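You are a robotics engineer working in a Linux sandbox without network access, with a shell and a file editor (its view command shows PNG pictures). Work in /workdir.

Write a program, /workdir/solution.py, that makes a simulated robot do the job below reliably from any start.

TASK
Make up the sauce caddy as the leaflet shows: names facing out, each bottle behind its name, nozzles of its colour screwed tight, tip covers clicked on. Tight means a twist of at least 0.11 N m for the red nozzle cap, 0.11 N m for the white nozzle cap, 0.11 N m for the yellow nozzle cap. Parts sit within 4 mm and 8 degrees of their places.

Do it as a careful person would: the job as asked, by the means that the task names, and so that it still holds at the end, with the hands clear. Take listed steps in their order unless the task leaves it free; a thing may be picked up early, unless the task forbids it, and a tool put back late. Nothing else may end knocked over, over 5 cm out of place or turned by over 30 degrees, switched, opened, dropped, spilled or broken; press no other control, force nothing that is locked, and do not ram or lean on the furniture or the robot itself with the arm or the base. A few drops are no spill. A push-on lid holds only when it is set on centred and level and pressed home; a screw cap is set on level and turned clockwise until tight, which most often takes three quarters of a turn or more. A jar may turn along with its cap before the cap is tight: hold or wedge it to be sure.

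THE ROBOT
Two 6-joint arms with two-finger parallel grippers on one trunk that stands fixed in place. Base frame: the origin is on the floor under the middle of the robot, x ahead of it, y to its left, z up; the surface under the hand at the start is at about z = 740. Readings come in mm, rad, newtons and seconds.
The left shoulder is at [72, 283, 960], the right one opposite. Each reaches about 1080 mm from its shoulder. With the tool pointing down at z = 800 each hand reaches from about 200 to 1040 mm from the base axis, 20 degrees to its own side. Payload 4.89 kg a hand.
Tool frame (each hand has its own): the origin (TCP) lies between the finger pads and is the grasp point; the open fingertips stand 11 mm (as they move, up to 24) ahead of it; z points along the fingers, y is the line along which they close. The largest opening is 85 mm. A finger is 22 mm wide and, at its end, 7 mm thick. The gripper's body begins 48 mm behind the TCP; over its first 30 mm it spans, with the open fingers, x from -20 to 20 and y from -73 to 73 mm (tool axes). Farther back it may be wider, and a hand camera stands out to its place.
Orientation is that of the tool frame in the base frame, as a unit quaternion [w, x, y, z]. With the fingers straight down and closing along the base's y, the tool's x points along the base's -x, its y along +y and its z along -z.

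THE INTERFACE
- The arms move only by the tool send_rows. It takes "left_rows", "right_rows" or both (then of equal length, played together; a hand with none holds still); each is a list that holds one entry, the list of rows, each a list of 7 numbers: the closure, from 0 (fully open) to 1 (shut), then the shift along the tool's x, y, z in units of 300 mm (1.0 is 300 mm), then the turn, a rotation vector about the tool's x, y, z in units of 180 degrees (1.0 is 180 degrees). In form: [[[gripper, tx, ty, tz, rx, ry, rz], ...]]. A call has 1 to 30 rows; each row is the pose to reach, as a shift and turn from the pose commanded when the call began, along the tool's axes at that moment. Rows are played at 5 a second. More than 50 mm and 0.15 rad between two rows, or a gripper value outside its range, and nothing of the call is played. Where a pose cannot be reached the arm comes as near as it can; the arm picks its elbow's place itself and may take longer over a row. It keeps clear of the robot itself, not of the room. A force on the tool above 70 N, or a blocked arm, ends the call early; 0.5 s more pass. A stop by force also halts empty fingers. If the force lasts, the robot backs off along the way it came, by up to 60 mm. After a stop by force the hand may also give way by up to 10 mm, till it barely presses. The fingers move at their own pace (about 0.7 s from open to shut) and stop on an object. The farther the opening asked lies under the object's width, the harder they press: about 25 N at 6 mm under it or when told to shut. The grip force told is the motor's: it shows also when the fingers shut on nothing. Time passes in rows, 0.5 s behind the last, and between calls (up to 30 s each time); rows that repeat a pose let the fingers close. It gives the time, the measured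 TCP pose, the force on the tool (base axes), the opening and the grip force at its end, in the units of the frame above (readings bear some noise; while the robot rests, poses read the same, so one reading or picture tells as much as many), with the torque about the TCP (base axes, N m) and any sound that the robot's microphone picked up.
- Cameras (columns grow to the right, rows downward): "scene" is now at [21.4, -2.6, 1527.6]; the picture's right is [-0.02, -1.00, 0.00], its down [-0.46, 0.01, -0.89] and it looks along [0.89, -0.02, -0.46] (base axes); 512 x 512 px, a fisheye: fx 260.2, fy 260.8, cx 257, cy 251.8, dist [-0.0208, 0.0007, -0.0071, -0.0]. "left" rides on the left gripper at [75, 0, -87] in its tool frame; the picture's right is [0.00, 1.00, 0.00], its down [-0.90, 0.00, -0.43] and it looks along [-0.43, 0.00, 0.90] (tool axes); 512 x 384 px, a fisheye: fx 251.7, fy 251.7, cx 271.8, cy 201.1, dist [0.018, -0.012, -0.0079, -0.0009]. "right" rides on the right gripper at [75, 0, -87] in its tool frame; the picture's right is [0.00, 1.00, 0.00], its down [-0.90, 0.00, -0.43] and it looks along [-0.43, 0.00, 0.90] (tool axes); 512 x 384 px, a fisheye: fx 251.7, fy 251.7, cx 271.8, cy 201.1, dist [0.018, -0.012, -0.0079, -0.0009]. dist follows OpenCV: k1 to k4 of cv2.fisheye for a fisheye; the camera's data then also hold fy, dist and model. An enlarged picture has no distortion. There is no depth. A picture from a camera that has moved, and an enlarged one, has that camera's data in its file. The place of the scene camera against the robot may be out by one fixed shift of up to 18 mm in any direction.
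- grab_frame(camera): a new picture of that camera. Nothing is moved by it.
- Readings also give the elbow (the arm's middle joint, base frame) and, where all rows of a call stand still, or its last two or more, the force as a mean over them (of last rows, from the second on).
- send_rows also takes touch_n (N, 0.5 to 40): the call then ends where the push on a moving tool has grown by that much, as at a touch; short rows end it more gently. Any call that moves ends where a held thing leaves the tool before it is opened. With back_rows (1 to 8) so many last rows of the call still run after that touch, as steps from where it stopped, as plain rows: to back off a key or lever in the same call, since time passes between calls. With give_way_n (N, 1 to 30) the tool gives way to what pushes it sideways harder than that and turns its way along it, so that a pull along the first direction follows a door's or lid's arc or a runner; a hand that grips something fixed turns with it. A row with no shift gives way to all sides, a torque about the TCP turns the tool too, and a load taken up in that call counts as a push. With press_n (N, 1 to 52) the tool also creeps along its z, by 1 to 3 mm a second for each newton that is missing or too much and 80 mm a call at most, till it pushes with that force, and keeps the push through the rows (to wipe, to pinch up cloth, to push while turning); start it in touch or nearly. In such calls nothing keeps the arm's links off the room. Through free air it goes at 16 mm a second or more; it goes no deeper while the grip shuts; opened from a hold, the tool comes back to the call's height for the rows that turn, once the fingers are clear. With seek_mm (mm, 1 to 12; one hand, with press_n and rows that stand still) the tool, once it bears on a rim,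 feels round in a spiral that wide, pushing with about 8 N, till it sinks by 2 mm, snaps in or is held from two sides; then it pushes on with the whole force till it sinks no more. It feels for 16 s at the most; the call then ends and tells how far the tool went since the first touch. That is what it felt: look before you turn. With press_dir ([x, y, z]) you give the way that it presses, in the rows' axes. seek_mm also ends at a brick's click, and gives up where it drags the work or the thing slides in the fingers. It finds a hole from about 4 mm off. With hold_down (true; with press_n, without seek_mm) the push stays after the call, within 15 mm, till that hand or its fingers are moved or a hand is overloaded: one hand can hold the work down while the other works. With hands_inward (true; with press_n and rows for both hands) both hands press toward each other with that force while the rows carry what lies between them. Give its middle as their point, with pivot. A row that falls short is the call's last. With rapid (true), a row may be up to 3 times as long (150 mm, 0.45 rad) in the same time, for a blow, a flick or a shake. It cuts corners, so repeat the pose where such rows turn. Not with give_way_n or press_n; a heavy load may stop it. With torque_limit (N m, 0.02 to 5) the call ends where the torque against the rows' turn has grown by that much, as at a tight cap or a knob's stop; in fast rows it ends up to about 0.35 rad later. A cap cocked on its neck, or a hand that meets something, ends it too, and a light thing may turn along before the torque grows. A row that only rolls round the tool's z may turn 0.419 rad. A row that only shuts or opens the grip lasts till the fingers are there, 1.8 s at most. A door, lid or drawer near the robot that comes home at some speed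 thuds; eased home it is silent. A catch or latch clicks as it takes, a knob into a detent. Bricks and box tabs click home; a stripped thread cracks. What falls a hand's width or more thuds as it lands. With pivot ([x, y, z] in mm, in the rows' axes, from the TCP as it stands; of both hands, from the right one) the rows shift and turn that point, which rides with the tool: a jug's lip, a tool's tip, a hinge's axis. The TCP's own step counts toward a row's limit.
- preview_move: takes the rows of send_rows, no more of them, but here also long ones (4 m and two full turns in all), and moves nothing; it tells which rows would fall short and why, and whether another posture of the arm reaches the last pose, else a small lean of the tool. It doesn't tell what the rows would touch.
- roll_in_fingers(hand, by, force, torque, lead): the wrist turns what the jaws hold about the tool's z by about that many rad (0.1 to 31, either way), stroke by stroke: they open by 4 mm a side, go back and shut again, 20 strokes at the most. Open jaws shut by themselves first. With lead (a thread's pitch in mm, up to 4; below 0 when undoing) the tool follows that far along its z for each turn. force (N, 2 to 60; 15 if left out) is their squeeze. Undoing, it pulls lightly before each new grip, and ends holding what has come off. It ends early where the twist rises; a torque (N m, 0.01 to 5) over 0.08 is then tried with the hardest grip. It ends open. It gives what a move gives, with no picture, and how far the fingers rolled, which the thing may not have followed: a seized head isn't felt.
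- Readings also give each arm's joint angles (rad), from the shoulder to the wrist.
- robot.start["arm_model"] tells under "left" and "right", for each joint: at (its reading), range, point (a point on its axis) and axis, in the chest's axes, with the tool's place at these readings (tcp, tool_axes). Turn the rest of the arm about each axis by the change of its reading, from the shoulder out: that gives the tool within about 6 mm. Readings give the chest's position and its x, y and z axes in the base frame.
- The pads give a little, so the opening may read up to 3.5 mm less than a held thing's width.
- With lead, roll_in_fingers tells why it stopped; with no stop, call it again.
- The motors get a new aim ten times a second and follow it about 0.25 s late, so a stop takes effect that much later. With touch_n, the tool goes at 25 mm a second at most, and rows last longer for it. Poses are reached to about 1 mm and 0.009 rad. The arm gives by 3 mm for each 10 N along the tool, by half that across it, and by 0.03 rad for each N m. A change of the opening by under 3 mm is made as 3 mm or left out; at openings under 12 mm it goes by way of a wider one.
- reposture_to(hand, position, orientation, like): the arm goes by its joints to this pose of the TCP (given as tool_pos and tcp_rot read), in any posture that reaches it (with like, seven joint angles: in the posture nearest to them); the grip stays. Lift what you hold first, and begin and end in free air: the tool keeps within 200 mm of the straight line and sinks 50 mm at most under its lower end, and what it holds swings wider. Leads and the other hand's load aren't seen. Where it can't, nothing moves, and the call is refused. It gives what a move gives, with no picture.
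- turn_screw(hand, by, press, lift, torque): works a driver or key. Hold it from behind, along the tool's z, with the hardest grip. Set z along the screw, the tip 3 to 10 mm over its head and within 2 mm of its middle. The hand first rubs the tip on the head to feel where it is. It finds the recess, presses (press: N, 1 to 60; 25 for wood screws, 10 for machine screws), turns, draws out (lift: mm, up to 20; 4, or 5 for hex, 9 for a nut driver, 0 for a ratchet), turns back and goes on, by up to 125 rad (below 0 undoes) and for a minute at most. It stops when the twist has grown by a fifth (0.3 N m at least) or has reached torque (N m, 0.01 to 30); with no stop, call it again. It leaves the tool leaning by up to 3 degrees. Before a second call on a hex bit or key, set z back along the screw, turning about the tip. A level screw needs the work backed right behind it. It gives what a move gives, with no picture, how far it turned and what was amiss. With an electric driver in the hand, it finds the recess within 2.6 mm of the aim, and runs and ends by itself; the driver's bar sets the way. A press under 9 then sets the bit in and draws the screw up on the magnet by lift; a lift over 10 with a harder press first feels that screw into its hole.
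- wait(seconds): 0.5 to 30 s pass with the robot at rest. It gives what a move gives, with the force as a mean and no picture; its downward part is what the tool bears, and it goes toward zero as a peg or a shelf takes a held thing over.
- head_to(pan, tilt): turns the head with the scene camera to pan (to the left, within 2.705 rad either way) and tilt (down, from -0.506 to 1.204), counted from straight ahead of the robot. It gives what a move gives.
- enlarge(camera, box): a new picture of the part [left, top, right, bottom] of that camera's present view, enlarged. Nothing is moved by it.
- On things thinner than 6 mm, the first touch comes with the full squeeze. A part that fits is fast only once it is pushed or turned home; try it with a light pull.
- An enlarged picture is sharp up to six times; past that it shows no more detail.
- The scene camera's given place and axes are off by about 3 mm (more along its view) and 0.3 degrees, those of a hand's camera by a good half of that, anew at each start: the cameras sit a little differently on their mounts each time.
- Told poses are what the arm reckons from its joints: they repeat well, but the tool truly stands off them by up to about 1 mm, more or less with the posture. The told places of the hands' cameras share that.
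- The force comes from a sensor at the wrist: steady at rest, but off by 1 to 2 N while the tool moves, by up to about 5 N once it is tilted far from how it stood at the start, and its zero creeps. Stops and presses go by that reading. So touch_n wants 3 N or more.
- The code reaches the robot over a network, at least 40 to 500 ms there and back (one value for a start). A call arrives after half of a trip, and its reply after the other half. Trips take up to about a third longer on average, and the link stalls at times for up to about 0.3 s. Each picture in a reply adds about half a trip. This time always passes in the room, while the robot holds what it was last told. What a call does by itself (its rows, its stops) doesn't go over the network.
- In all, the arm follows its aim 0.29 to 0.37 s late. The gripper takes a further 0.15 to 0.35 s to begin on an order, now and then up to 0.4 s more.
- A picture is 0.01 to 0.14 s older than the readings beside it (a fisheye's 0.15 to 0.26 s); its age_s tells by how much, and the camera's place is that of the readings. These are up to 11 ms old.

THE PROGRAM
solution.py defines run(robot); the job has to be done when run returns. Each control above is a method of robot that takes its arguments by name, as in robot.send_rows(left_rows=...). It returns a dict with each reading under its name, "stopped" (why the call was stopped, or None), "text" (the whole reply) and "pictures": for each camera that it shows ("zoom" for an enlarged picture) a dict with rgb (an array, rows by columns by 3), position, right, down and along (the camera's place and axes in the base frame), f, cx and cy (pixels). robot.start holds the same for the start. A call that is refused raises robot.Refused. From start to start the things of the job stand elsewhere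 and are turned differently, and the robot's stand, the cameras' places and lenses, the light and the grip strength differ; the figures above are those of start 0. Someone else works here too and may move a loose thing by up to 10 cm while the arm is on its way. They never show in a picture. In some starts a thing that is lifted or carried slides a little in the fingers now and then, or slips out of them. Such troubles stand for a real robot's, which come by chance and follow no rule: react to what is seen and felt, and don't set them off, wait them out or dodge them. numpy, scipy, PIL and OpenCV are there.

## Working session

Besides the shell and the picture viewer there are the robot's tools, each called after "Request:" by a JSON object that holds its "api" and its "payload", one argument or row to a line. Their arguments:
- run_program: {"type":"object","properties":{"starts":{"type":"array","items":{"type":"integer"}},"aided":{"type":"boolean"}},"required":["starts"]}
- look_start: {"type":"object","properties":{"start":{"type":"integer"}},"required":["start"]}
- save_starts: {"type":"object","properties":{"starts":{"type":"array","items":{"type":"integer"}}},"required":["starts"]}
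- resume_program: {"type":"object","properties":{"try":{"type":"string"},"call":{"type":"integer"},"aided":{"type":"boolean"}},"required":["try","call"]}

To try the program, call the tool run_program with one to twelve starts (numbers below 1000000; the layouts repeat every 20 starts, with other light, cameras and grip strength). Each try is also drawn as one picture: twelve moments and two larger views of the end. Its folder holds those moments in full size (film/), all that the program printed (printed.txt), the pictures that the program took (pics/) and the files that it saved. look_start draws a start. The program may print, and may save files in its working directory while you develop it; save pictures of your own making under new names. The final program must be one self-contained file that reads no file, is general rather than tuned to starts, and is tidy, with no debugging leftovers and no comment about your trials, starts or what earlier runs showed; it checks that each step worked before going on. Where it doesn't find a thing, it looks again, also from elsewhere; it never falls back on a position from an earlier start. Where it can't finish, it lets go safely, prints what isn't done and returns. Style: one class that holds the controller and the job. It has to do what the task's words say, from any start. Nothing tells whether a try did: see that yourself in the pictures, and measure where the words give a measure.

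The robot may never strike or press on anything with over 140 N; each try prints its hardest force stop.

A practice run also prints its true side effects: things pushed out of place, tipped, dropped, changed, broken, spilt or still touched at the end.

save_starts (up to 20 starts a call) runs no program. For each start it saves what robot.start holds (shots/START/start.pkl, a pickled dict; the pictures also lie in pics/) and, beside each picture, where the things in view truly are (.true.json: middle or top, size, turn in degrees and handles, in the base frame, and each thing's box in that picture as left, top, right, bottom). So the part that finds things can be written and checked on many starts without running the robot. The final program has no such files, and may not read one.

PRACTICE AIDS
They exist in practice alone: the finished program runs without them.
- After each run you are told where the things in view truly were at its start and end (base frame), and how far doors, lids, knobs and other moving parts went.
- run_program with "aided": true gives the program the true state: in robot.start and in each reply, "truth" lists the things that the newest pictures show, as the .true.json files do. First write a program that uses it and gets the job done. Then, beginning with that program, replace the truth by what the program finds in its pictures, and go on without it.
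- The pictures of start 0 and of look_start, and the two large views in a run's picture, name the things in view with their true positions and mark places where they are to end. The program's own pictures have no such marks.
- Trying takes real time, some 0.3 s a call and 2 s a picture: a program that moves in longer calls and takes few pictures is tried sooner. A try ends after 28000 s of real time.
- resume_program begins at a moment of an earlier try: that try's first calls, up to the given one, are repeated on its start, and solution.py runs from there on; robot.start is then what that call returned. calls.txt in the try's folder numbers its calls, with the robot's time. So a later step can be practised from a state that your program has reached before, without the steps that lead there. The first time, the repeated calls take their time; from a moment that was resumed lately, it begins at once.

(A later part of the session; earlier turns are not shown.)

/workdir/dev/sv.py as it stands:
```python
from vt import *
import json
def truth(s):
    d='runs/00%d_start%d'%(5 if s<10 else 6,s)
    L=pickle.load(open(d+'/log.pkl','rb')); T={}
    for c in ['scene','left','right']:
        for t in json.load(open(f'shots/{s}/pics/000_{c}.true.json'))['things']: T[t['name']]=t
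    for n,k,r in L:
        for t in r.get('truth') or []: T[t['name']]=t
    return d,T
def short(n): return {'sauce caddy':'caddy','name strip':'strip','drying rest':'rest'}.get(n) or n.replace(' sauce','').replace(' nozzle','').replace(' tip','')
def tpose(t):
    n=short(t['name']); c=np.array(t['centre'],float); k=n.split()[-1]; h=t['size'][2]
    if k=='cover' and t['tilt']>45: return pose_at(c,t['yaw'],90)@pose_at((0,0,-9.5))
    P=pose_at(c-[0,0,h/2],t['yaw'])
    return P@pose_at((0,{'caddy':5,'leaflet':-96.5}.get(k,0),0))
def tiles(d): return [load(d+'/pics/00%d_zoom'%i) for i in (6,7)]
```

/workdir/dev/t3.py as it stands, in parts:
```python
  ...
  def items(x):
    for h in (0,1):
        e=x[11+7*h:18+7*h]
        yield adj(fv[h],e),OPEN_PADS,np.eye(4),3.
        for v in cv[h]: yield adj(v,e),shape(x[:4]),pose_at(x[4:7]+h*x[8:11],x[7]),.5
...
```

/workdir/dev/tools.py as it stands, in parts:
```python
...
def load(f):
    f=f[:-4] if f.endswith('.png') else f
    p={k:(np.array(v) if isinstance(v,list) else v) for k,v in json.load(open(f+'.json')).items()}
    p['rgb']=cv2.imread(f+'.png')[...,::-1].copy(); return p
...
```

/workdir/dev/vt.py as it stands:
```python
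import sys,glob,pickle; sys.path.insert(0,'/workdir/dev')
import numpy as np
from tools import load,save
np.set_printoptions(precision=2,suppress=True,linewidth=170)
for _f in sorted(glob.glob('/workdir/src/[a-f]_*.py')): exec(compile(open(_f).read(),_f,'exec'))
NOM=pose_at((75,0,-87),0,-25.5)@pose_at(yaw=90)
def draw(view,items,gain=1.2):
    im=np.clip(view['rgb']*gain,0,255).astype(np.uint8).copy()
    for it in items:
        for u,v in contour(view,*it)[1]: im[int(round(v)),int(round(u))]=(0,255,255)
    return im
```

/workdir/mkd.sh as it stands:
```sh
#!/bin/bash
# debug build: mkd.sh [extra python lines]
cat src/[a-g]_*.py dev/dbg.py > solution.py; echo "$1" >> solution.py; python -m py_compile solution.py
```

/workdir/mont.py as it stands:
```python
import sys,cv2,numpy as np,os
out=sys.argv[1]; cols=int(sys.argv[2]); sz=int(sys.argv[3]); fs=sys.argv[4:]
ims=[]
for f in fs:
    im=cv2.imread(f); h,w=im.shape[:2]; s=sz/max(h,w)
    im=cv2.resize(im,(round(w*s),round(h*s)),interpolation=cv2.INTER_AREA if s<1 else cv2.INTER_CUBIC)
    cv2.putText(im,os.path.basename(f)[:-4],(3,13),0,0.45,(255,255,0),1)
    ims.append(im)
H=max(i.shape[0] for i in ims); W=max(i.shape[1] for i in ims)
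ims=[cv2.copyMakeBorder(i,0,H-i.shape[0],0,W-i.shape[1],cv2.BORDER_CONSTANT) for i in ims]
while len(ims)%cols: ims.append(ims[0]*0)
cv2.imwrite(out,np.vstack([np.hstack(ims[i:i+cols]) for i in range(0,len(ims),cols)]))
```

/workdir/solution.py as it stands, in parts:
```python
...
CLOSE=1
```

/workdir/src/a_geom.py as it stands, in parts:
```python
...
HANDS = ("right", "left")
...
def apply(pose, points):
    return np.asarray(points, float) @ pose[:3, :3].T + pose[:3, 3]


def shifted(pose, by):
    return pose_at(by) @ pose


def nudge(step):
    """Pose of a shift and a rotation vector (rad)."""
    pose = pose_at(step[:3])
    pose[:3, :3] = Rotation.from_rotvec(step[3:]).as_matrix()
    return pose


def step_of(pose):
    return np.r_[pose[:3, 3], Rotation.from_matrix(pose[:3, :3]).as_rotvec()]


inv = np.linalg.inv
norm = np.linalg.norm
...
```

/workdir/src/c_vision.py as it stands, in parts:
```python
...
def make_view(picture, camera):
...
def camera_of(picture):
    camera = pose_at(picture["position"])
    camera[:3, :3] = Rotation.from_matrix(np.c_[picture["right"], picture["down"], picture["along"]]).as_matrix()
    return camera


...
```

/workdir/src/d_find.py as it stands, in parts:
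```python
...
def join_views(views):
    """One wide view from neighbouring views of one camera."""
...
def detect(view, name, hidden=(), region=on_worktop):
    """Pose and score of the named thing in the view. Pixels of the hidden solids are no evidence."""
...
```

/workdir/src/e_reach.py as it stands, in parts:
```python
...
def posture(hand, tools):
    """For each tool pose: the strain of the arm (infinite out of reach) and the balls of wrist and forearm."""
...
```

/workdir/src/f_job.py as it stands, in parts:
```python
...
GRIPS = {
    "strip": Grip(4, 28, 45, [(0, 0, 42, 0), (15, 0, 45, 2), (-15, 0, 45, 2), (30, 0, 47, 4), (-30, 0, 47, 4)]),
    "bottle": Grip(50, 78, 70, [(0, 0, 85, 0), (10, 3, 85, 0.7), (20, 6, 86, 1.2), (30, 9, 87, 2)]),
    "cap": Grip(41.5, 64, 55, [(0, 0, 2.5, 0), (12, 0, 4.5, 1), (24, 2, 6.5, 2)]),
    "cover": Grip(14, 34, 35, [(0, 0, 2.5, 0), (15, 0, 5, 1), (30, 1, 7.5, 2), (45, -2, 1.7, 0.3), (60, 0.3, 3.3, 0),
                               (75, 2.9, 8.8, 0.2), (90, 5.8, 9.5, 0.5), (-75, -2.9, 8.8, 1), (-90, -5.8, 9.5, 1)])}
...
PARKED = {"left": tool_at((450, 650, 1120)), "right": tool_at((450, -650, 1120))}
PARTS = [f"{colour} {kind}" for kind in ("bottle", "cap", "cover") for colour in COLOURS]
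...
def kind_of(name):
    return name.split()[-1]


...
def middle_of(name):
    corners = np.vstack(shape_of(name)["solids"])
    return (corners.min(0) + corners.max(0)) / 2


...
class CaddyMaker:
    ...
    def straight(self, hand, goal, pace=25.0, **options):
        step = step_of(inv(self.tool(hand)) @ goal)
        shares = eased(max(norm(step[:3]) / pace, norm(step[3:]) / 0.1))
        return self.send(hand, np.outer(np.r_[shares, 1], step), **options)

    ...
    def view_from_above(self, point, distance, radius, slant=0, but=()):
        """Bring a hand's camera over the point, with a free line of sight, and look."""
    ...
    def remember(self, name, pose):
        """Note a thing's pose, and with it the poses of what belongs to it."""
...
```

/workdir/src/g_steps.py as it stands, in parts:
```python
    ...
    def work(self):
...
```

```bash
cd /workdir; cat > dev/mock.py <<'E'
import sys,glob,time,pickle; sys.path.insert(0,'/workdir/dev')
import numpy as np
np.set_printoptions(precision=0,suppress=True,linewidth=200)
src=''.join(open(f).read() for f in sorted(glob.glob('/workdir/src/[a-g]_*.py')))
exec(compile(src,'/tmp/all.py','exec')); open('/tmp/all.py','w').write(src)
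import sv
V='-v' in sys.argv
LOG=[]
def note(*a):
    if V and a[0] in('fetch','relay','plans'): print('   ',*a)
    if a[0]=='relay': LOG.append('relay '+a[1])
    if a[0]=='fetch' and 7<a[2]<np.inf: LOG.append('cost %s %.0f'%(a[1],a[2]))
def _no(*a): pass
note_pose=note_reply=note_view=note_close=note_tight=_no
class R:
    start={}
    def wait(s,**k): return {'stopped':None}
class M(CaddyMaker):
    def __init__(s,T):
        super().__init__(R()); s.t={h:PARKED[h].copy() for h in HANDS}; s.w={h:85. for h in HANDS}; s.T=T; s.calls=0; s.rows=0; s.state={'stopped':None}; s.turn=0
    def tool(s,h): return s.t[h].copy()
    def width(s,h): return s.w[h]
    def send(s,h,steps,**o):
        s.calls+=1; s.rows+=len(steps)+3; assert 1<=len(steps)<=30,len(steps)
        P=[np.eye(4)]+[nudge(x) for x in steps]
        for a,b in zip(P,P[1:]):
            d=step_of(inv(a)@b); assert norm(d[:3])<=50 and (norm(d[3:])<=.15 or norm(d[:5])<1e-6 and abs(d[5])<.419),d
        st,_=posture(h,np.array([s.t[h]@p for p in P[1:]]))
        if np.isinf(st).any(): LOG.append('OUT:'+sys._getframe(2).f_code.co_name)
        s.t[h]=s.t[h]@P[-1]
        if 'torque_limit' in o:
            s.turn+=sum(step_of(inv(a)@b)[5] for a,b in zip(P,P[1:]))
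            if s.turn>12.5: s.turn=0; return 'torque'
    def touch(s,h,by,force,pace=4.):
        if s.loads[h]: by=by*(1-5/norm(by))
        s.straight(h,shifted(s.tool(h),by),max(pace,norm(by)/25)); return bool(s.loads[h])
    def set_opening(s,h,o):
        s.calls+=1
        if o==0:
            tip=apply(s.t[h],(0,0,15)); c=dict(s.poses); 
            n=min((n for n in c if kind_of(n) in GRIPS),key=lambda n:norm(apply(c[n],(0,0,{'strip':45,'bottle':90}.get(kind_of(n),8)))-tip))
            o=GRIPS[kind_of(n)].width
            if sys._getframe(1).f_code.co_name not in('pick','hold_bottle'): o=41.5
        s.w[h]=o
    def look(s,*a): return None
    def fit(s,v,n,p,**k): return p,1.
    def refit_load(s,*a): pass
    def locate(s,n,*a):
        kind=kind_of(n); d,r,sl={"caddy": (190, 190, 0), "strip": (170, 170, 30), "bottle": (170, 130, 5)}.get(kind, (110, 75, 0))
        t=dict(s.t); s.view_from_above(apply(s.poses[n],middle_of(n)),d,r,sl,[n])
        if all(np.allclose(t[h],s.t[h]) for h in HANDS): LOG.append('NOVIEW '+n)
    def survey(s):
        for n,p in s.T.items(): s.remember(n,p)
        s.holes=dict(red=-72,white=0,yellow=72)
        for n in sorted(['strip','caddy']+PARTS,key=lambda n:-s.poses[n][1,3]): s.locate(n)
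def layout(i):
    d,T=sv.truth(i); T={sv.short(n):sv.tpose(t) for n,t in T.items()}
    if 'leaflet' not in T:
        v=join_views([make_view(p,camera_of(p)) for p in sv.tiles(d)]); P,_=detect(v,'leaflet'); S,_=detect(v,'strip'); T['leaflet']=shifted(P,(T['strip']-S)[:3,3])
    return T
import os
if not os.path.exists('/workdir/dev/layouts.pkl'): pickle.dump([layout(i) for i in range(20)],open('/workdir/dev/layouts.pkl','wb'))
LAY=pickle.load(open('/workdir/dev/layouts.pkl','rb'))
def go(tag,T):
    LOG.clear(); m=M(T); t0=time.time()
    try: m.work(); r='ok'
    except Trouble as e: r='FAIL'
    print(tag,r,m.calls,'calls %ds cpu %ds'%(m.rows/5,time.time()-t0),*sorted(set(LOG)),sep=' | ',flush=True)
if __name__=='__main__':
    for i in [int(a) for a in sys.argv[1:] if a!='-v']: go(i,LAY[i])
E
python dev/mock.py 3 -v 2>&1 | tail -30
```

```text
    fetch strip 2.6033301296611393 ('right', (0, 180), array([ 711.  , -317.  ,  813.76,   91.  ,    0.  ]))
    fetch red bottle 0.01541580448198003 ('left', (0, 0), array([606.  , 443.  , 845.96,  21.  ,   0.  ]))
    fetch white bottle 0.039299781735770006 ('right', (0, 0), array([477.  , 114.  , 845.96,  40.  ,   0.  ]))
    fetch yellow bottle 0.05486668812085969 ('left', (0, 0), array([744.  , 308.  , 845.96,   4.  ,   0.  ]))
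    plans {'right': (np.float64(1.1842436038379651), (array([630.27,  74.65, 842.57, -42.  ,  75.  ]), 33)), 'left': (np.float64(3.2793979724786446), (array([630.62,  74.33, 827.88, -42.  ,  65.  ]), 13))}
    fetch red cap 1.3897786504252256 ('right', (0, 0), array([ 439.  , -397.  ,  764.27,  -15.  ,    0.  ]))
    plans {'right': (np.float64(3.8429841098762942), (array([623.3 ,  -1.54, 842.57,  -6.  ,  75.  ]), 33)), 'left': (np.float64(3.8733577325152098), (array([623.3 ,  -1.54, 842.57,  -6.  ,  75.  ]), 33))}
    fetch white cap 3.8479166317181495 ('right', (0, 0), array([437.  ,  -7.  , 764.27,  31.  ,   0.  ]))
    plans {'right': (np.float64(1.9139940588968773), (array([618.41, -75.78, 842.57,  12.  ,  75.  ]), 33)), 'left': (np.float64(1.3059762183182733), (array([619.27, -78.04, 842.57,  30.  ,  75.  ]), 33))}
    fetch yellow cap 1.9220751248271408 ('right', (0, 0), array([ 783.  , -191.  ,  764.27,    5.  ,    0.  ]))
    fetch red cover 0.5836109431440962 ('right', (4, 0), array([ 524.7 , -381.3 ,  767.75,  -63.  ,  -30.  ]))
    fetch white cover 0.6014211582367799 ('right', (4, 0), array([ 575.5 , -198.82,  767.75,  -54.  ,  -30.  ]))
    fetch yellow cover 0.9942916885382895 ('right', (4, 0), array([ 650.38, -281.92,  767.75,  -96.  ,  -30.  ]))
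3 | ok | 273 | calls 487s cpu 4s
```

```bash
cd /workdir; python dev/mock.py $(seq 0 19) 2>&1 | uniq | cut -c1-220
```

```text
0 | ok | 277 | calls 463s cpu 4s
1 | ok | 304 | calls 514s cpu 5s | relay white cap
Trouble: the right arm has no free way.
2 | FAIL | 186 | calls 320s cpu 6s
3 | ok | 273 | calls 487s cpu 4s
Trouble: the right arm has no free way.
4 | FAIL | 236 | calls 425s cpu 7s
5 | ok | 285 | calls 496s cpu 4s | relay yellow cap
6 | ok | 267 | calls 471s cpu 4s
7 | ok | 267 | calls 471s cpu 4s
8 | ok | 297 | calls 472s cpu 5s
9 | ok | 271 | calls 473s cpu 4s
10 | ok | 274 | calls 484s cpu 4s
11 | ok | 267 | calls 466s cpu 4s
12 | ok | 285 | calls 470s cpu 4s
13 | ok | 270 | calls 471s cpu 4s
14 | ok | 278 | calls 489s cpu 4s
Trouble: the right arm has no free way.
15 | FAIL | 184 | calls 314s cpu 7s
16 | ok | 281 | calls 465s cpu 5s
17 | ok | 304 | calls 502s cpu 5s | relay red cap
Trouble: no hand can take the yellow cap to its place.
18 | FAIL | 161 | calls 281s cpu 5s
Trouble: no hand can take the white cap to its place.
19 | FAIL | 125 | calls 212s cpu 6s
```

Request:
{"api": "run_program", "payload": {
  "starts": [3],
  "aided": true
}}

```text
start 3: the program ran to its end; ended at 752 s after 418 calls; force stops 0; side effects: none; picture: runs/011_start3/film.png
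truly, at the start (base frame, mm): sauce caddy middle [626.0, -2.0, 764.0], turned -94.0 degrees; name strip middle [711.0, -317.0, 775.0], turned -89.0 degrees; red sauce bottle middle [606.0, 443.0, 811.0], turned 31.0 degrees; white sauce bottle middle [477.0, 114.0, 811.0], turned 0.0 degrees; yellow sauce bottle middle [744.0, 308.0, 811.0], turned -96.0 degrees; red nozzle cap middle [439.0, -397.0, 763.0], turned -45.0 degrees; red tip cover middle [522.0, -376.0, 747.0], turned -63.0 degrees; white nozzle cap middle [437.0, -7.0, 763.0], turned 31.0 degrees; white tip cover middle [572.0, -194.0, 747.0], turned -54.0 degrees; yellow nozzle cap middle [783.0, -191.0, 763.0], turned 135.0 degrees; yellow tip cover middle [651.0, -276.0, 747.0], turned -96.0 degrees; drying rest middle [711.0, -317.0, 753.0], turned -89.0 degrees; leaflet middle [985.0, -181.0, 873.0], turned -90.0 degrees
truly, at the end (base frame, mm): sauce caddy middle [631.0, -2.0, 764.0], turned -94.0 degrees; name strip middle [588.0, -2.0, 776.0], turned -96.0 degrees; red sauce bottle middle [642.0, 70.0, 820.0], turned -14.0 degrees; white sauce bottle middle [636.0, -3.0, 820.0], turned 6.0 degrees; yellow sauce bottle middle [632.0, -76.0, 820.0], turned -151.0 degrees; red nozzle cap middle [642.0, 70.0, 901.0], turned 139.0 degrees; red tip cover middle [642.0, 70.0, 924.0], turned -156.0 degrees; white nozzle cap middle [636.0, -3.0, 901.0], turned -163.0 degrees; white tip cover middle [636.0, -3.0, 924.0], turned -153.0 degrees; yellow nozzle cap middle [632.0, -76.0, 901.0], turned -43.0 degrees; yellow tip cover middle [632.0, -76.0, 924.0], turned -165.0 degrees
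0.65 err [-0.1 -0.   0.4] dyaw 0.2
#358    right {'touch_n': 6} [575.4, -197.9, 767.8] F [-0.8, -0.9, 0.7] T [0.03, -0.12, -0.04] w 33.90
#365 in hand white cover moved [ 0.91 -0.8  -0.2 ] [ 0.01 -2.14  0.13] 0.95
#365 nozzle white cap [635.9  -3.3 900.7] yaw -94.0 lean 0 0.85 err [-0.1  0.7 -0.3]
#372    right {'touch_n': 5} [616.8, -12.4, 929.9] F [3.4, -2.0, -0.5] T [0.22, 0.06, 0.37] w 14.40 stopped in row 11 (right hand): the force on the tool changed by as much as was asked; the commanded pose now lies on the row's line, as far along as the tool got
#372 cover on [-0.33 -0.41 38.66]
#373    right {'press_n': 8} [616.6, -12.7, 928.4] F [2.9, -1.7, 8.1] T [0.21, -0.2, 0.24] w 14.40 heard: snap
#373 cover pressed [-0.05 -0.42 37.4 ]
#374    right {'press_n': 12} [616.9, -12.8, 928.3] F [2.0, -1.0, 11.3] T [0.23, -0.17, 0.23] w 14.40
#374 cover pressed [-0.03 -0.07 37.4 ]
#375    right {'press_n': 16} [616.7, -12.5, 926.7] F [3.9, -1.2, 15.2] T [0.31, -0.3, 0.3] w 14.40
#375 cover pressed [-0.33 -0.18 35.95]
#376    right {'press_n': 20} [616.7, -12.6, 923.6] F [3.5, -1.9, 15.5] T [0.35, -0.29, 0.35] w 14.40
#376 cover pressed [-0.27 -0.17 32.9 ]
#381 fetch yellow cover 1.17 ('right', (4, 0), array([ 650.7 , -281.67,  767.78,  -95.84,  -30.  ]))
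#387 pick yellow cover [ 650.7 -276.4  747.3] yaw -95.3 lean 90 0.97 err [-0.3 -0.4  0.3] dyaw 0.7
#392    right {'touch_n': 6} [650.2, -283.0, 767.5] F [1.3, -2.2, 0.3] T [0.2, 0.18, 0.16] w 34.50
#399 in hand yellow cover moved [ 0.39 -0.2  -1.27] [-0.01  0.79  0.07] 0.95
#399 nozzle yellow cap [633.2 -75.  900.8] yaw -94.0 lean 0 0.91 err [ 1.2  1.  -0.2]
#406    right {'touch_n': 5} [612.2, -81.4, 932.2] F [2.6, -1.2, -0.3] T [0.15, -0.06, 0.23] w 14.40 stopped in row 11 (right hand): the force on the tool changed by as much as was asked; the commanded pose now lies on the row's line, as far along as the tool got
#406 cover on [ 0.45 -0.36 38.48]
#407    right {'press_n': 8} [612.0, -81.4, 930.8] F [3.3, -0.6, 7.0] T [0.11, -0.2, 0.19] w 14.40 heard: snap
#407 cover pressed [ 0.36 -0.49 37.21]
#408    right {'press_n': 12} [611.9, -81.3, 930.7] F [3.0, -1.1, 11.2] T [0.14, -0.25, 0.21] w 14.40
#408 cover pressed [ 0.27 -0.57 37.14]
#409    right {'press_n': 16} [611.9, -81.1, 929.8] F [3.5, -1.3, 15.8] T [0.19, -0.25, 0.25] w 14.40
#409 cover pressed [-0.   -0.48 36.4 ]
#410    right {'press_n': 20} [611.7, -81.3, 927.2] F [3.6, -2.1, 17.4] T [0.25, -0.26, 0.33] w 14.40
#410 cover pressed [ 0.2  -0.62 33.86]
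```

```bash
cd /workdir; head -135 runs/011_start3/printed.txt | sed 's/; the commanded pose now lies.*//; s/stopped in row/stop/; s/the force on the tool changed by as much as was asked/touch/' | cut -c1-200
```

```text
#5 calibrated right [ 76.54   0.71 -89.65] 1.00
#7 calibrated left [ 74.7    1.09 -84.93] 0.96
#10 overview strip [ 722.  -330.   775.5] yaw -90.0 lean 0 0.88 err [ 11.  -13.    0.5] dyaw -1.0
#10 overview leaflet [1002.4 -189.7  872.5] yaw -90.0 lean 0 0.62 err [17.4 -8.7 -0.5] dyaw 0.0
#10 overview caddy [635.5  -8.1 764.5] yaw -96.0 lean 0 0.72 err [ 9.3 -6.1  0.5] dyaw -2.0
#10 overview red bottle [618.7 443.3 811. ] yaw -0.0 lean 0 0.89 err [12.7  0.3  0. ]
#10 overview white bottle [491.3 110.3 811. ] yaw -0.0 lean 0 0.68 err [14.3 -3.7  0. ]
#10 overview yellow bottle [757.5 305.1 811. ] yaw -0.0 lean 0 0.92 err [13.5 -2.9  0. ]
#10 overview red cap [ 442.7 -409.5  763.5] yaw -0.0 lean 0 0.98 err [  3.7 -12.5   0.5]
#10 overview white cap [445.  -14.2 763.5] yaw -0.0 lean 0 0.84 err [ 8.  -7.2  0.5]
#10 overview yellow cap [ 794.3 -203.1  763.5] yaw -0.0 lean 0 0.90 err [ 11.3 -12.1   0.5]
#10 overview red cover [ 525.2 -386.3  749.5] yaw 120.0 lean 90 1.00 err [  3.2 -10.3   2.5] dyaw -177.0
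#10 overview white cover [ 579.9 -205.2  749.5] yaw 80.0 lean 90 0.82 err [  7.9 -11.2   2.5] dyaw 134.0
#10 overview yellow cover [ 659.3 -285.5  749.5] yaw 40.0 lean 90 0.93 err [ 8.3 -9.5  2.5] dyaw 136.0
#12 inspect red bottle [606.5 442.8 810.7] yaw -0.0 lean 0 0.85 [0.89] err [ 0.5 -0.2 -0.3]
#14 inspect yellow bottle [743.7 307.7 811. ] yaw -0.0 lean 0 0.89 [0.96] err [-0.3 -0.3 -0. ]
#16 inspect white bottle [476.7 113.6 811.2] yaw -0.0 lean 0 0.94 [0.99] err [-0.3 -0.4  0.2]
#18 inspect caddy [626.8  -2.  764.4] yaw -94.2 lean 0 0.59 [0.98 0.95] err [ 0.6 -0.   0.4] dyaw -0.2
#21 inspect white cap [436.9  -7.6 763.6] yaw -0.0 lean 0 0.99 [0.98] err [-0.1 -0.6  0.6]
#28 inspect yellow cap [ 783.4 -191.   763.3] yaw -0.0 lean 0 1.00 [0.98] err [ 0.4 -0.   0.3]
#32 inspect white cover [ 572.4 -193.6  747.1] yaw -54.0 lean 90 1.00 [1.   1.   0.81 0.8 ] err [0.4 0.4 0.1] dyaw -0.0
#36 inspect yellow cover [ 651.3 -275.7  747. ] yaw -95.8 lean 90 0.98 [1.  1.  0.8 0.8] err [0.3 0.3 0. ] dyaw 0.2
#39 inspect strip [ 711.7 -316.6  775.3] yaw -88.9 lean 0 0.97 [0.9] err [0.7 0.4 0.3] dyaw 0.1
#43 inspect red cover [ 522.3 -375.8  746.8] yaw -63.0 lean 90 1.00 [0.99 0.99 0.99 0.81] err [ 0.3  0.2 -0.2] dyaw -0.0
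#47 inspect red cap [ 439.7 -396.9  763. ] yaw -0.0 lean 0 1.00 [0.95] err [ 0.7  0.1 -0. ]
#47 fetch strip 2.60 ('right', (0, 180), array([ 711.75, -316.63,  814.04,   91.11,    0.  ]))
#53 pick strip [ 710.3 -315.6  775.3] yaw -88.9 lean 0 0.93 err [-0.7  1.4  0.3] dyaw 0.1
#58    right {'touch_n': 6} [710.2, -316.0, 814.0] F [0.6, 0.3, 0.5] T [-0.04, 0.11, 0.03] w 27.90
#64 refit caddy [626.1  -0.7 763.9] yaw -94.4 lean 0 0.95 err [-0.1  1.3 -0.1] dyaw -0.4
#64 in hand strip moved [ 4.1  -1.17 -0.61] [-0.34  1.17  2.46] 0.51
#75    right {'touch_n': 8} [589.3, -0.8, 814.7] F [-4.9, 2.5, 6.4] T [-0.21, 0.23, 0.04] w 3.90
#75 strip down [-1.09 -0.19 -1.58]
#80 fetch red bottle 0.01 ('left', (0, 0), array([606.52, 442.77, 845.71,  20.  ,   0.  ]))
#86 pick red bottle [606.7 443.1 810.1] yaw -0.0 lean 0 0.97 err [ 0.7  0.1 -0.9]
#91    left {'touch_n': 6} [607.4, 443.2, 844.8] F [0.0, -0.9, 0.5] T [0.1, 0.01, 0.01] w 78.30
#97 in hand red bottle moved [-0.22  0.13  0.07] [ 0.07 -0.86 -0.01] 0.85
#97 refit caddy [631.1  -2.3 764.1] yaw -93.9 lean 0 0.98 err [-0.1 -0.3  0.1] dyaw 0.1
#101    left {'touch_n': 5} [642.3, 69.4, 853.9] F [-0.2, -0.5, -2.1] T [0.03, -0.03, 0.02] w 49.20 stop 15 (left hand): touch
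#101 bottle down [-1.01  0.39 -0.28]
#103 fetch white bottle 0.04 ('right', (0, 0), array([476.65, 113.57, 846.16,  40.  ,   0.  ]))
#109 pick white bottle [476.4 114.3 810.9] yaw -0.0 lean 0 0.85 err [-0.6  0.3 -0.1]
#114    right {'touch_n': 6} [476.9, 114.5, 845.2] F [-0.2, 0.2, 0.3] T [-0.03, -0.01, 0.03] w 78.30
#120 in hand white bottle moved [-0.64 -0.04  0.08] [-0.    0.45  0.  ] 0.94
#120 refit caddy [631.1  -1.5 764.1] yaw -93.8 lean 0 0.89 err [-0.1  0.5  0.1] dyaw 0.2
#124    right {'touch_n': 5} [636.7, -1.3, 854.3] F [-0.3, -0.1, -1.5] T [0.08, -0.06, 0.01] w 49.50 stop 15 (right hand): touch
#124 bottle down [-0.25  0.51  0.37]
#126 fetch yellow bottle 0.06 ('left', (0, 0), array([743.74, 307.74, 845.92,   0.  ,   0.  ]))
#131 pick yellow bottle [744.1 308.2 810.7] yaw -0.0 lean 0 0.85 err [ 0.1  0.2 -0.3]
#136    left {'touch_n': 6} [744.2, 307.9, 845.9] F [0.2, -0.5, -0.7] T [0.05, 0.06, 0.02] w 78.30
#142 in hand yellow bottle moved [-0.12  0.33 -0.1 ] [-0.15 -0.13  0.01] 0.98
#142 refit caddy [631.4  -2.7 764. ] yaw -94.0 lean 0 0.70 err [ 0.3 -0.7  0. ] dyaw 0.0
#146    left {'touch_n': 5} [631.8, -75.8, 855.0] F [0.1, -0.7, -2.4] T [0.07, 0.04, 0.02] w 49.50 stop 15 (left hand): touch
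#146 bottle down [1.23 0.29 0.21]
#148 plans {'right': ((1.1499386285932354), (array([635.46,  73.93, 842.57, -42.  ,  75.  ]), 33)), 'left': ((3.275188724777453), (array([635.81,  73.61, 827.88, -42.  ,  65.  ]), 13))}
#148 fetch red cap 1.35 ('right', (0, 0), array([ 439.71, -396.94,  764.25,  -20.  ,    0.  ]))
#154 pick red cap [ 439.5 -397.1  762.6] yaw -0.0 lean 0 0.97 err [ 0.5 -0.1 -0.4]
#159    right {'touch_n': 6} [439.8, -397.4, 763.2] F [0.4, -0.4, 0.6] T [0.08, 0.08, 0.0] w 63.90
#172 hold red bottle [642.3  69.  820.2] yaw -94.0 lean 0 0.95 err [ 1.3 -1.   0.2]
#176    left {'touch_n': 6} [635.6, 75.1, 842.2] F [-0.9, 0.8, -0.7] T [-0.36, -0.1, 0.08] w 60.30
#178 in hand red cap moved [-0.41 -0.01  0.92] [-0.13  0.61  0.05] 0.98
#178 neck red bottle [640.4  69.8 819.5] yaw -94.0 lean 0 0.93 err [-0.6 -0.2 -0.5]
#182    right {'touch_n': 4} [639.8, 70.3, 912.0] F [0.0, -0.6, -0.3] T [0.03, 0.01, 0.01] w 41.70 stop 5 (right hand): touch
#182 cap on [ -0.38   0.31 140.25]
#183    right {'press_n': 6, 'torque_limit': 0.25} [640.0, 69.7, 903.5] F [-0.6, -3.3, 4.9] T [-0.11, 0.09, 0.03] w 41.70
#183 stroke 320.08 [ -0.14   0.26 131.74]
#190    right {'press_n': 6, 'torque_limit': 0.25} [640.4, 69.1, 901.0] F [0.3, 0.1, 4.6] T [-0.06, 0.29, 0.01] w 40.80
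#190 stroke 320.17 [  0.29   0.67 129.25]
#197    right {'press_n': 6, 'torque_limit': 0.25} [640.8, 69.5, 899.0] F [-0.7, -0.7, 0.4] T [-0.06, 0.01, -0.18] w 41.10 stop 9 (right hand): the torque grew by the amount asked; the commanded pose 
#197 stroke 120.65 [  0.45   0.41 127.23]
#198    right {'press_n': 0} [640.7, 69.5, 899.1] F [-1.3, -2.2, -0.7] T [-0.01, 0.01, -0.02] w 41.10
#198   truth cap [641.0, 70.0, 901.0] 140.00 bottle -14.00 holder F [1.1, 2.6, -1.1] [-0.48, -0.06, 0.07]
#200    right {'press_n': 0} [640.6, 69.5, 954.6] F [-0.5, -0.4, -0.8] T [0.06, -0.08, 0.01] w 64.50
#202 plans {'right': ((3.864129353792647), (array([628.55,  -2.26, 842.57,  -6.  ,  75.  ]), 33)), 'left': ((3.892669615651624), (array([628.55,  -2.26, 842.57,  -6.  ,  75.  ]), 33))}
#202 fetch white cap 3.87 ('right', (0, 0), array([436.93,  -7.64, 764.9 ,  30.  ,   0.  ]))
#208 pick white cap [436.8  -7.  763.3] yaw -0.0 lean 0 0.96 err [-0.2  0.   0.3]
#213    right {'touch_n': 6} [437.3, -6.9, 764.7] F [0.5, -0.2, 0.1] T [0.01, 0.08, 0.0] w 64.50
#226 hold white bottle [637.1  -2.5 819.4] yaw -94.0 lean 0 0.84 err [ 0.1 -0.5 -0.6]
#230    left {'touch_n': 6} [628.5, -2.1, 842.9] F [-1.3, 0.4, 0.6] T [-0.26, 0.02, 0.03] w 60.00
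#232 in hand white cap moved [-0.62  0.27  0.57] [ 0.29  0.19 -0.04] 0.98
#232 neck white bottle [635.2  -3.1 819.5] yaw -94.0 lean 0 0.95 err [-1.8 -0.1 -0.5]
#236    right {'touch_n': 4} [634.2, -3.2, 908.1] F [0.6, 0.1, 1.3] T [0.02, -0.01, 0.02] w 42.00 stop 7 (right hand): touch
#236 cap on [ -0.07   0.24 135.17]
#237    right {'press_n': 6, 'torque_limit': 0.25} [634.5, -3.7, 905.4] F [0.7, -3.1, 6.5] T [-0.02, 0.06, 0.04] w 42.00
#237 stroke 320.02 [ -0.15   0.24 132.47]
#244    right {'press_n': 6, 'torque_limit': 0.25} [635.4, -3.4, 903.1] F [1.4, -0.6, 5.9] T [0.02, 0.14, 0.03] w 41.10
#244 stroke 320.26 [ -0.51   1.11 130.17]
#251    right {'press_n': 6, 'torque_limit': 0.25} [635.6, -4.0, 902.4] F [-0.6, 0.1, 0.2] T [0.01, -0.15, -0.14] w 41.70 stop 7 (right hand): the torque grew by the amount asked; the commanded pose i
#251 stroke 85.03 [  1.66   0.85 129.46]
#252    right {'press_n': 0} [635.6, -4.0, 902.4] F [0.5, 0.0, -0.7] T [-0.05, 0.03, -0.14] w 41.70
#252   truth cap [636.0, -3.0, 901.0] -163.00 bottle 6.00 holder F [0.3, 1.0, -0.7] [-0.32, -0.09, 0.12]
#254    right {'press_n': 0} [635.4, -3.7, 958.2] F [0.3, 0.1, -1.2] T [-0.03, 0.04, 0.0] w 63.90
#256 plans {'right': ((1.8529032434321078), (array([623.72, -76.51, 842.57,  12.  ,  75.  ]), 33)), 'left': ((1.2641424269207655), (array([625.53, -80.07, 842.57,  42.  ,  75.  ]), 33))}
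#256 fetch yellow cap 1.86 ('right', (0, 0), array([ 783.42, -191.01,  764.55,   10.  ,    0.  ]))
#264 pick yellow cap [ 783.3 -190.9  762.9] yaw -0.0 lean 0 1.00 err [ 0.3  0.1 -0.1]
#269    right {'touch_n': 6} [783.2, -190.6, 763.8] F [0.5, -0.4, 0.2] T [0.03, 0.08, 0.02] w 63.90
#281 hold yellow bottle [632.2 -75.5 820.2] yaw -94.0 lean 0 0.99 err [ 0.2 -0.5  0.2]
#285    left {'touch_n': 6} [623.5, -77.8, 841.9] F [-0.7, 0.2, -0.4] T [-0.22, -0.08, -0.01] w 60.30
#287 in hand yellow cap moved [ 0.26 -0.57  0.84] [-0.41  0.22  0.01] 0.97
#287 neck yellow bottle [630.7 -75.7 819.7] yaw -94.0 lean 0 1.00 err [-1.3  0.3 -0.3]
#291    right {'touch_n': 4} [630.4, -75.6, 907.1] F [1.2, -0.7, 1.2] T [0.06, 0.02, 0.01] w 41.70 stop 7 (right hand): touch
#291 cap on [  0.03   0.1  134.6 ]
#292    right {'press_n': 6, 'torque_limit': 0.25} [630.3, -75.7, 904.2] F [1.2, -0.8, 4.5] T [0.04, 0.14, 0.04] w 41.70
#292 stroke 320.31 [ -0.08   0.07 131.7 ]
#299    right {'press_n': 6, 'torque_limit': 0.25} [630.7, -75.8, 901.6] F [-0.4, -0.1, 6.3] T [-0.08, 0.16, 0.02] w 40.80
#299 stroke 320.21 [ -0.04   0.41 129.1 ]
#306    right {'press_n': 6, 'torque_limit': 0.25} [630.9, -74.6, 900.1] F [0.8, 2.1, 0.3] T [0.21, 0.03, -0.13] w 41.10 stop 7 (right hand): the torque grew by the amount asked; the commanded pose is
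#306 stroke 85.63 [ -1.01   0.26 127.59]
#307    right {'press_n': 0} [630.9, -74.5, 900.1] F [0.2, 2.5, 0.0] T [0.09, 0.03, -0.13] w 41.10
#307   truth cap [631.0, -76.0, 901.0] -43.00 bottle -150.00 holder F [0.2, -1.9, 0.3] [-0.16, -0.03, 0.15]
#309    right {'press_n': 0} [630.8, -74.9, 955.4] F [0.5, 0.4, -0.4] T [-0.08, 0.08, 0.01] w 64.50
#311 fetch red cover 0.58 ('right', (4, 0), array([ 525.  , -381.15,  767.6 ,  -63.03,  -30.  ]))
#319 pick red cover [ 521.7 -376.1  747. ] yaw -62.5 lean 90 1.00 err [-0.3 -0.1 -0. ] dyaw 0.5
#324    right {'touch_n': 6} [524.2, -381.4, 767.6] F [0.6, -1.2, 0.2] T [0.09, 0.1, 0.04] w 33.90
#331 in hand red cover moved [ 0.68  0.14 -1.45] [ 0.01  0.52 -0.07] 0.92
#331 nozzle red cap [643.3  70.7 900.7] yaw -94.0 lean 0 0.92 err [ 1.3  1.7 -0.3]
#338    right {'touch_n': 5} [622.8, 61.0, 931.2] F [3.1, -1.6, 0.1] T [0.16, 0.06, 0.29] w 14.40 stop 11 (right hand): touch
#338 cover on [-0.12 -0.49 38.52]
#339    right {'press_n': 8} [622.8, 60.7, 929.8] F [3.6, -2.4, 7.4] T [0.25, -0.19, 0.26] w 14.40 heard: snap
#339 cover pressed [ 0.08 -0.39 37.3 ]
#340    right {'press_n': 12} [622.8, 60.6, 929.6] F [3.8, -1.7, 11.0] T [0.26, -0.19, 0.27] w 14.40
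#340 cover pressed [ 0.11 -0.34 37.21]
#341    right {'press_n': 16} [622.8, 61.1, 928.5] F [3.5, -3.3, 15.9] T [0.3, -0.24, 0.31] w 14.40
#341 cover pressed [-0.4  -0.3  36.21]
#342    right {'press_n': 20} [622.8, 60.8, 923.9] F [3.5, -2.2, 16.4] T [0.27, -0.26, 0.29] w 14.40
#342 cover pressed [-0.11 -0.28 31.61]
#347 fetch white cover 0.60 ('right', (4, 0), array([ 575.92, -198.45,  767.87,  -54.03,  -30.  ]))
#353 pick white cover [ 571.9 -194.   747.4] yaw -53.8 lean 90 0.65 err [-0.1 -0.   0.4] dyaw 0.2
#358    right {'touch_n': 6} [575.4, -197.9, 767.8] F [-0.8, -0.9, 0.7] T [0.03, -0.12, -0.04] w 33.90
#365 in hand white cover moved [ 0.91 -0.8  -0.2 ] [ 0.01 -2.14  0.13] 0.95
#365 nozzle white cap [635.9  -3.3 900.7] yaw -94.0 lean 0 0.85 err [-0.1  0.7 -0.3]
#372    right {'touch_n': 5} [616.8, -12.4, 929.9] F [3.4, -2.0, -0.5] T [0.22, 0.06, 0.37] w 14.40 stop 11 (right hand): touch
#372 cover on [-0.33 -0.41 38.66]
#373    right {'press_n': 8} [616.6, -12.7, 928.4] F [2.9, -1.7, 8.1] T [0.21, -0.2, 0.24] w 14.40 heard: snap
#373 cover pressed [-0.05 -0.42 37.4 ]
#374    right {'press_n': 12} [616.9, -12.8, 928.3] F [2.0, -1.0, 11.3] T [0.23, -0.17, 0.23] w 14.40
```

View /workdir/runs/011_start3/film.png

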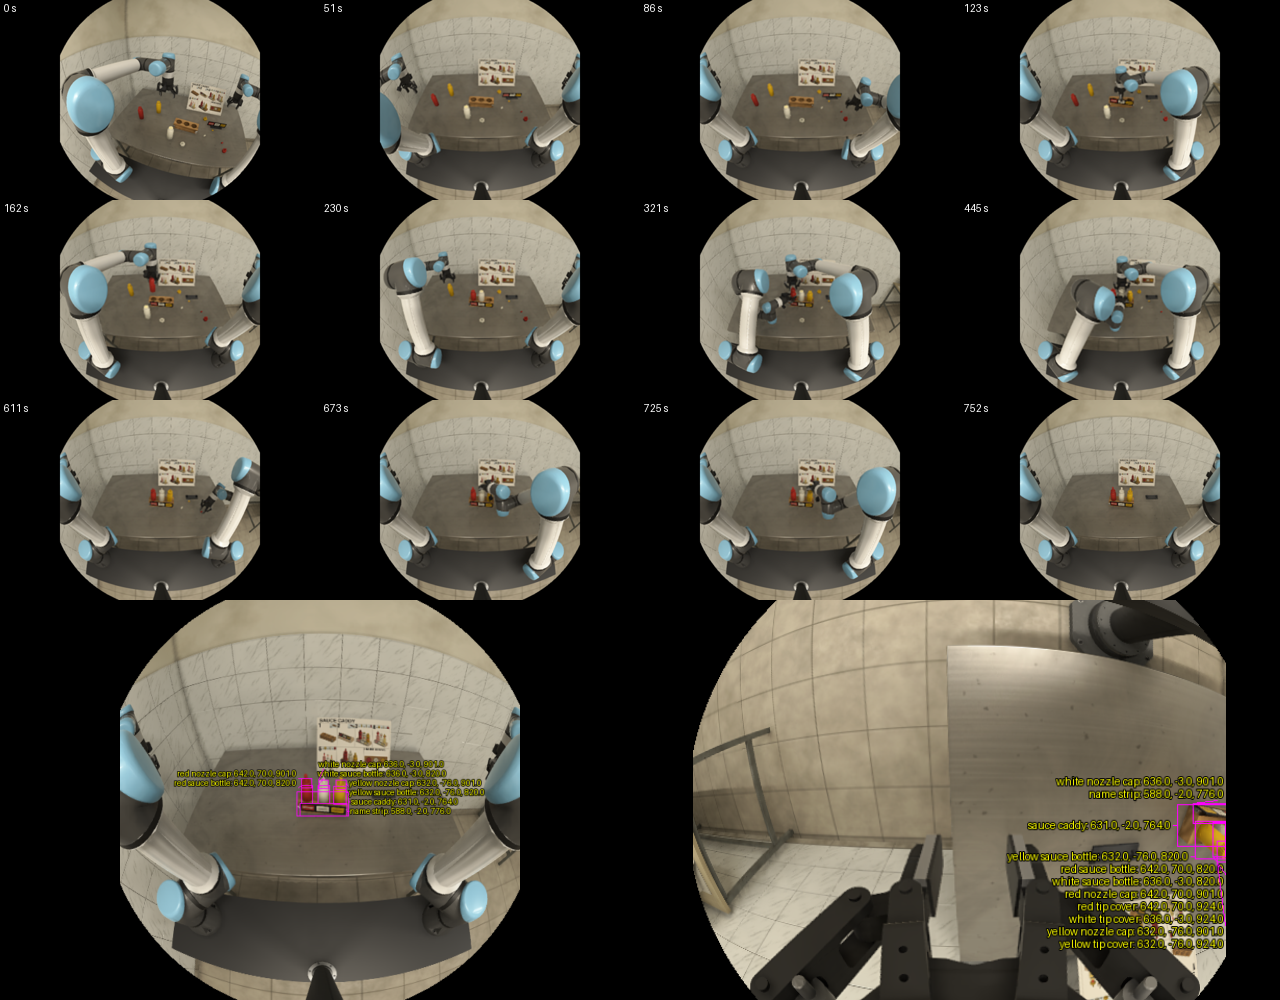

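```bash
cd /workdir
python - <<'E'
import pickle
L,V=pickle.load(open('runs/011_start3/log.pkl','rb'))
print(L[197][2]['text'].split('\n')[-1]); print([l for l in L[197][2]['text'].split('\n') if 'stop' in l]); print(L[197][2]['stopped']); print(L[339][2].keys())
E
ls runs/011_start3/pics | grep png | sed -n '16,32p' | tr '\n' ' '; cd runs/011_start3/pics; python /workdir/mont.py /workdir/v/m.png 3 512 053_zoom.png 064_zoom.png 072_zoom.png 073_right.png 077_zoom.png 078_right.png
```

```text
stopped in row 9 (right hand): the torque grew by the amount asked; the commanded pose is now the measured one
['stopped in row 9 (right hand): the torque grew by the amount asked; the commanded pose is now the measured one']
stopped in row 9 (right hand): the torque grew by the amount asked; the commanded pose is now the measured one
dict_keys(['stopped', 'text', 'time_s', 'left_tool_pos', 'left_tcp_rot', 'left_contact_force', 'left_mean force', 'left_ft_torque', 'left_grip_width', 'left_grip_force', 'left_joint angles', 'left_elbow', 'right_tool_pos', 'right_tcp_rot', 'right_contact_force', 'right_mean force', 'right_ft_torque', 'right_grip_width', 'right_grip_force', 'right_joint angles', 'right_elbow', "right joints allow a turn about the tool's z of", 'chest position', 'chest axes', 'head pan, tilt', 'heard', 'truth', 'pictures'])
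049_zoom.png 054_zoom.png 059_zoom.png 066_zoom.png 080_zoom.png 089_scene.png 090_zoom.png 091_right.png 094_scene.png 095_zoom.png 096_right.png 106_zoom.png 119_zoom.png 133_zoom.png 146_zoom.png 159_zoom.png 171_zoom.png [ WARN:0@0.012] global loadsave.cpp:275 findDecoder imread_('053_zoom.png'): can't open/read file: check file path/integrity
Traceback (most recent call last):
  File "/workdir/mont.py", line 5, in <module>
    im=cv2.imread(f); h,w=im.shape[:2]; s=sz/max(h,w)
                          ^^^^^^^^
AttributeError: 'NoneType' object has no attribute 'shape'
```

```bash
cd /workdir; cat > dev/rl.py <<'E'
from vt import *
def runlog(d):
    L,V=pickle.load(open(d+'/log.pkl','rb'))
    fs=[f for f in sorted(glob.glob(d+'/pics/*.png'),key=lambda f:int(f.split('/')[-1].split('_')[0])) if not f.split('/')[-1].startswith('000')]
    ns=[i for i,(n,k,r) in enumerate(L) if i and r['pictures']]
    fs=fs[-len(ns):]
    F=dict(zip(ns,fs))
    for v in V: v['file']=F[v['n']]
    return L,{v['n']:v for v in V},F
def view(v): return make_view(load(v['file']),v['camera'])
E
sed -n '195,200p' runs/011_start3/calls.txt | cut -c1-150; cd runs/011_start3/pics; python /workdir/mont.py /workdir/v/m.png 3 512 066_zoom.png 080_zoom.png 090_zoom.png 091_right.png 095_zoom.png 096_right.png
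```

```text
195 355.2 s send_rows
196 356.9 s send_rows
197 359.3 s send_rows
198 360.9 s wait
199 362.4 s send_rows
200 364.6 s send_rows
```

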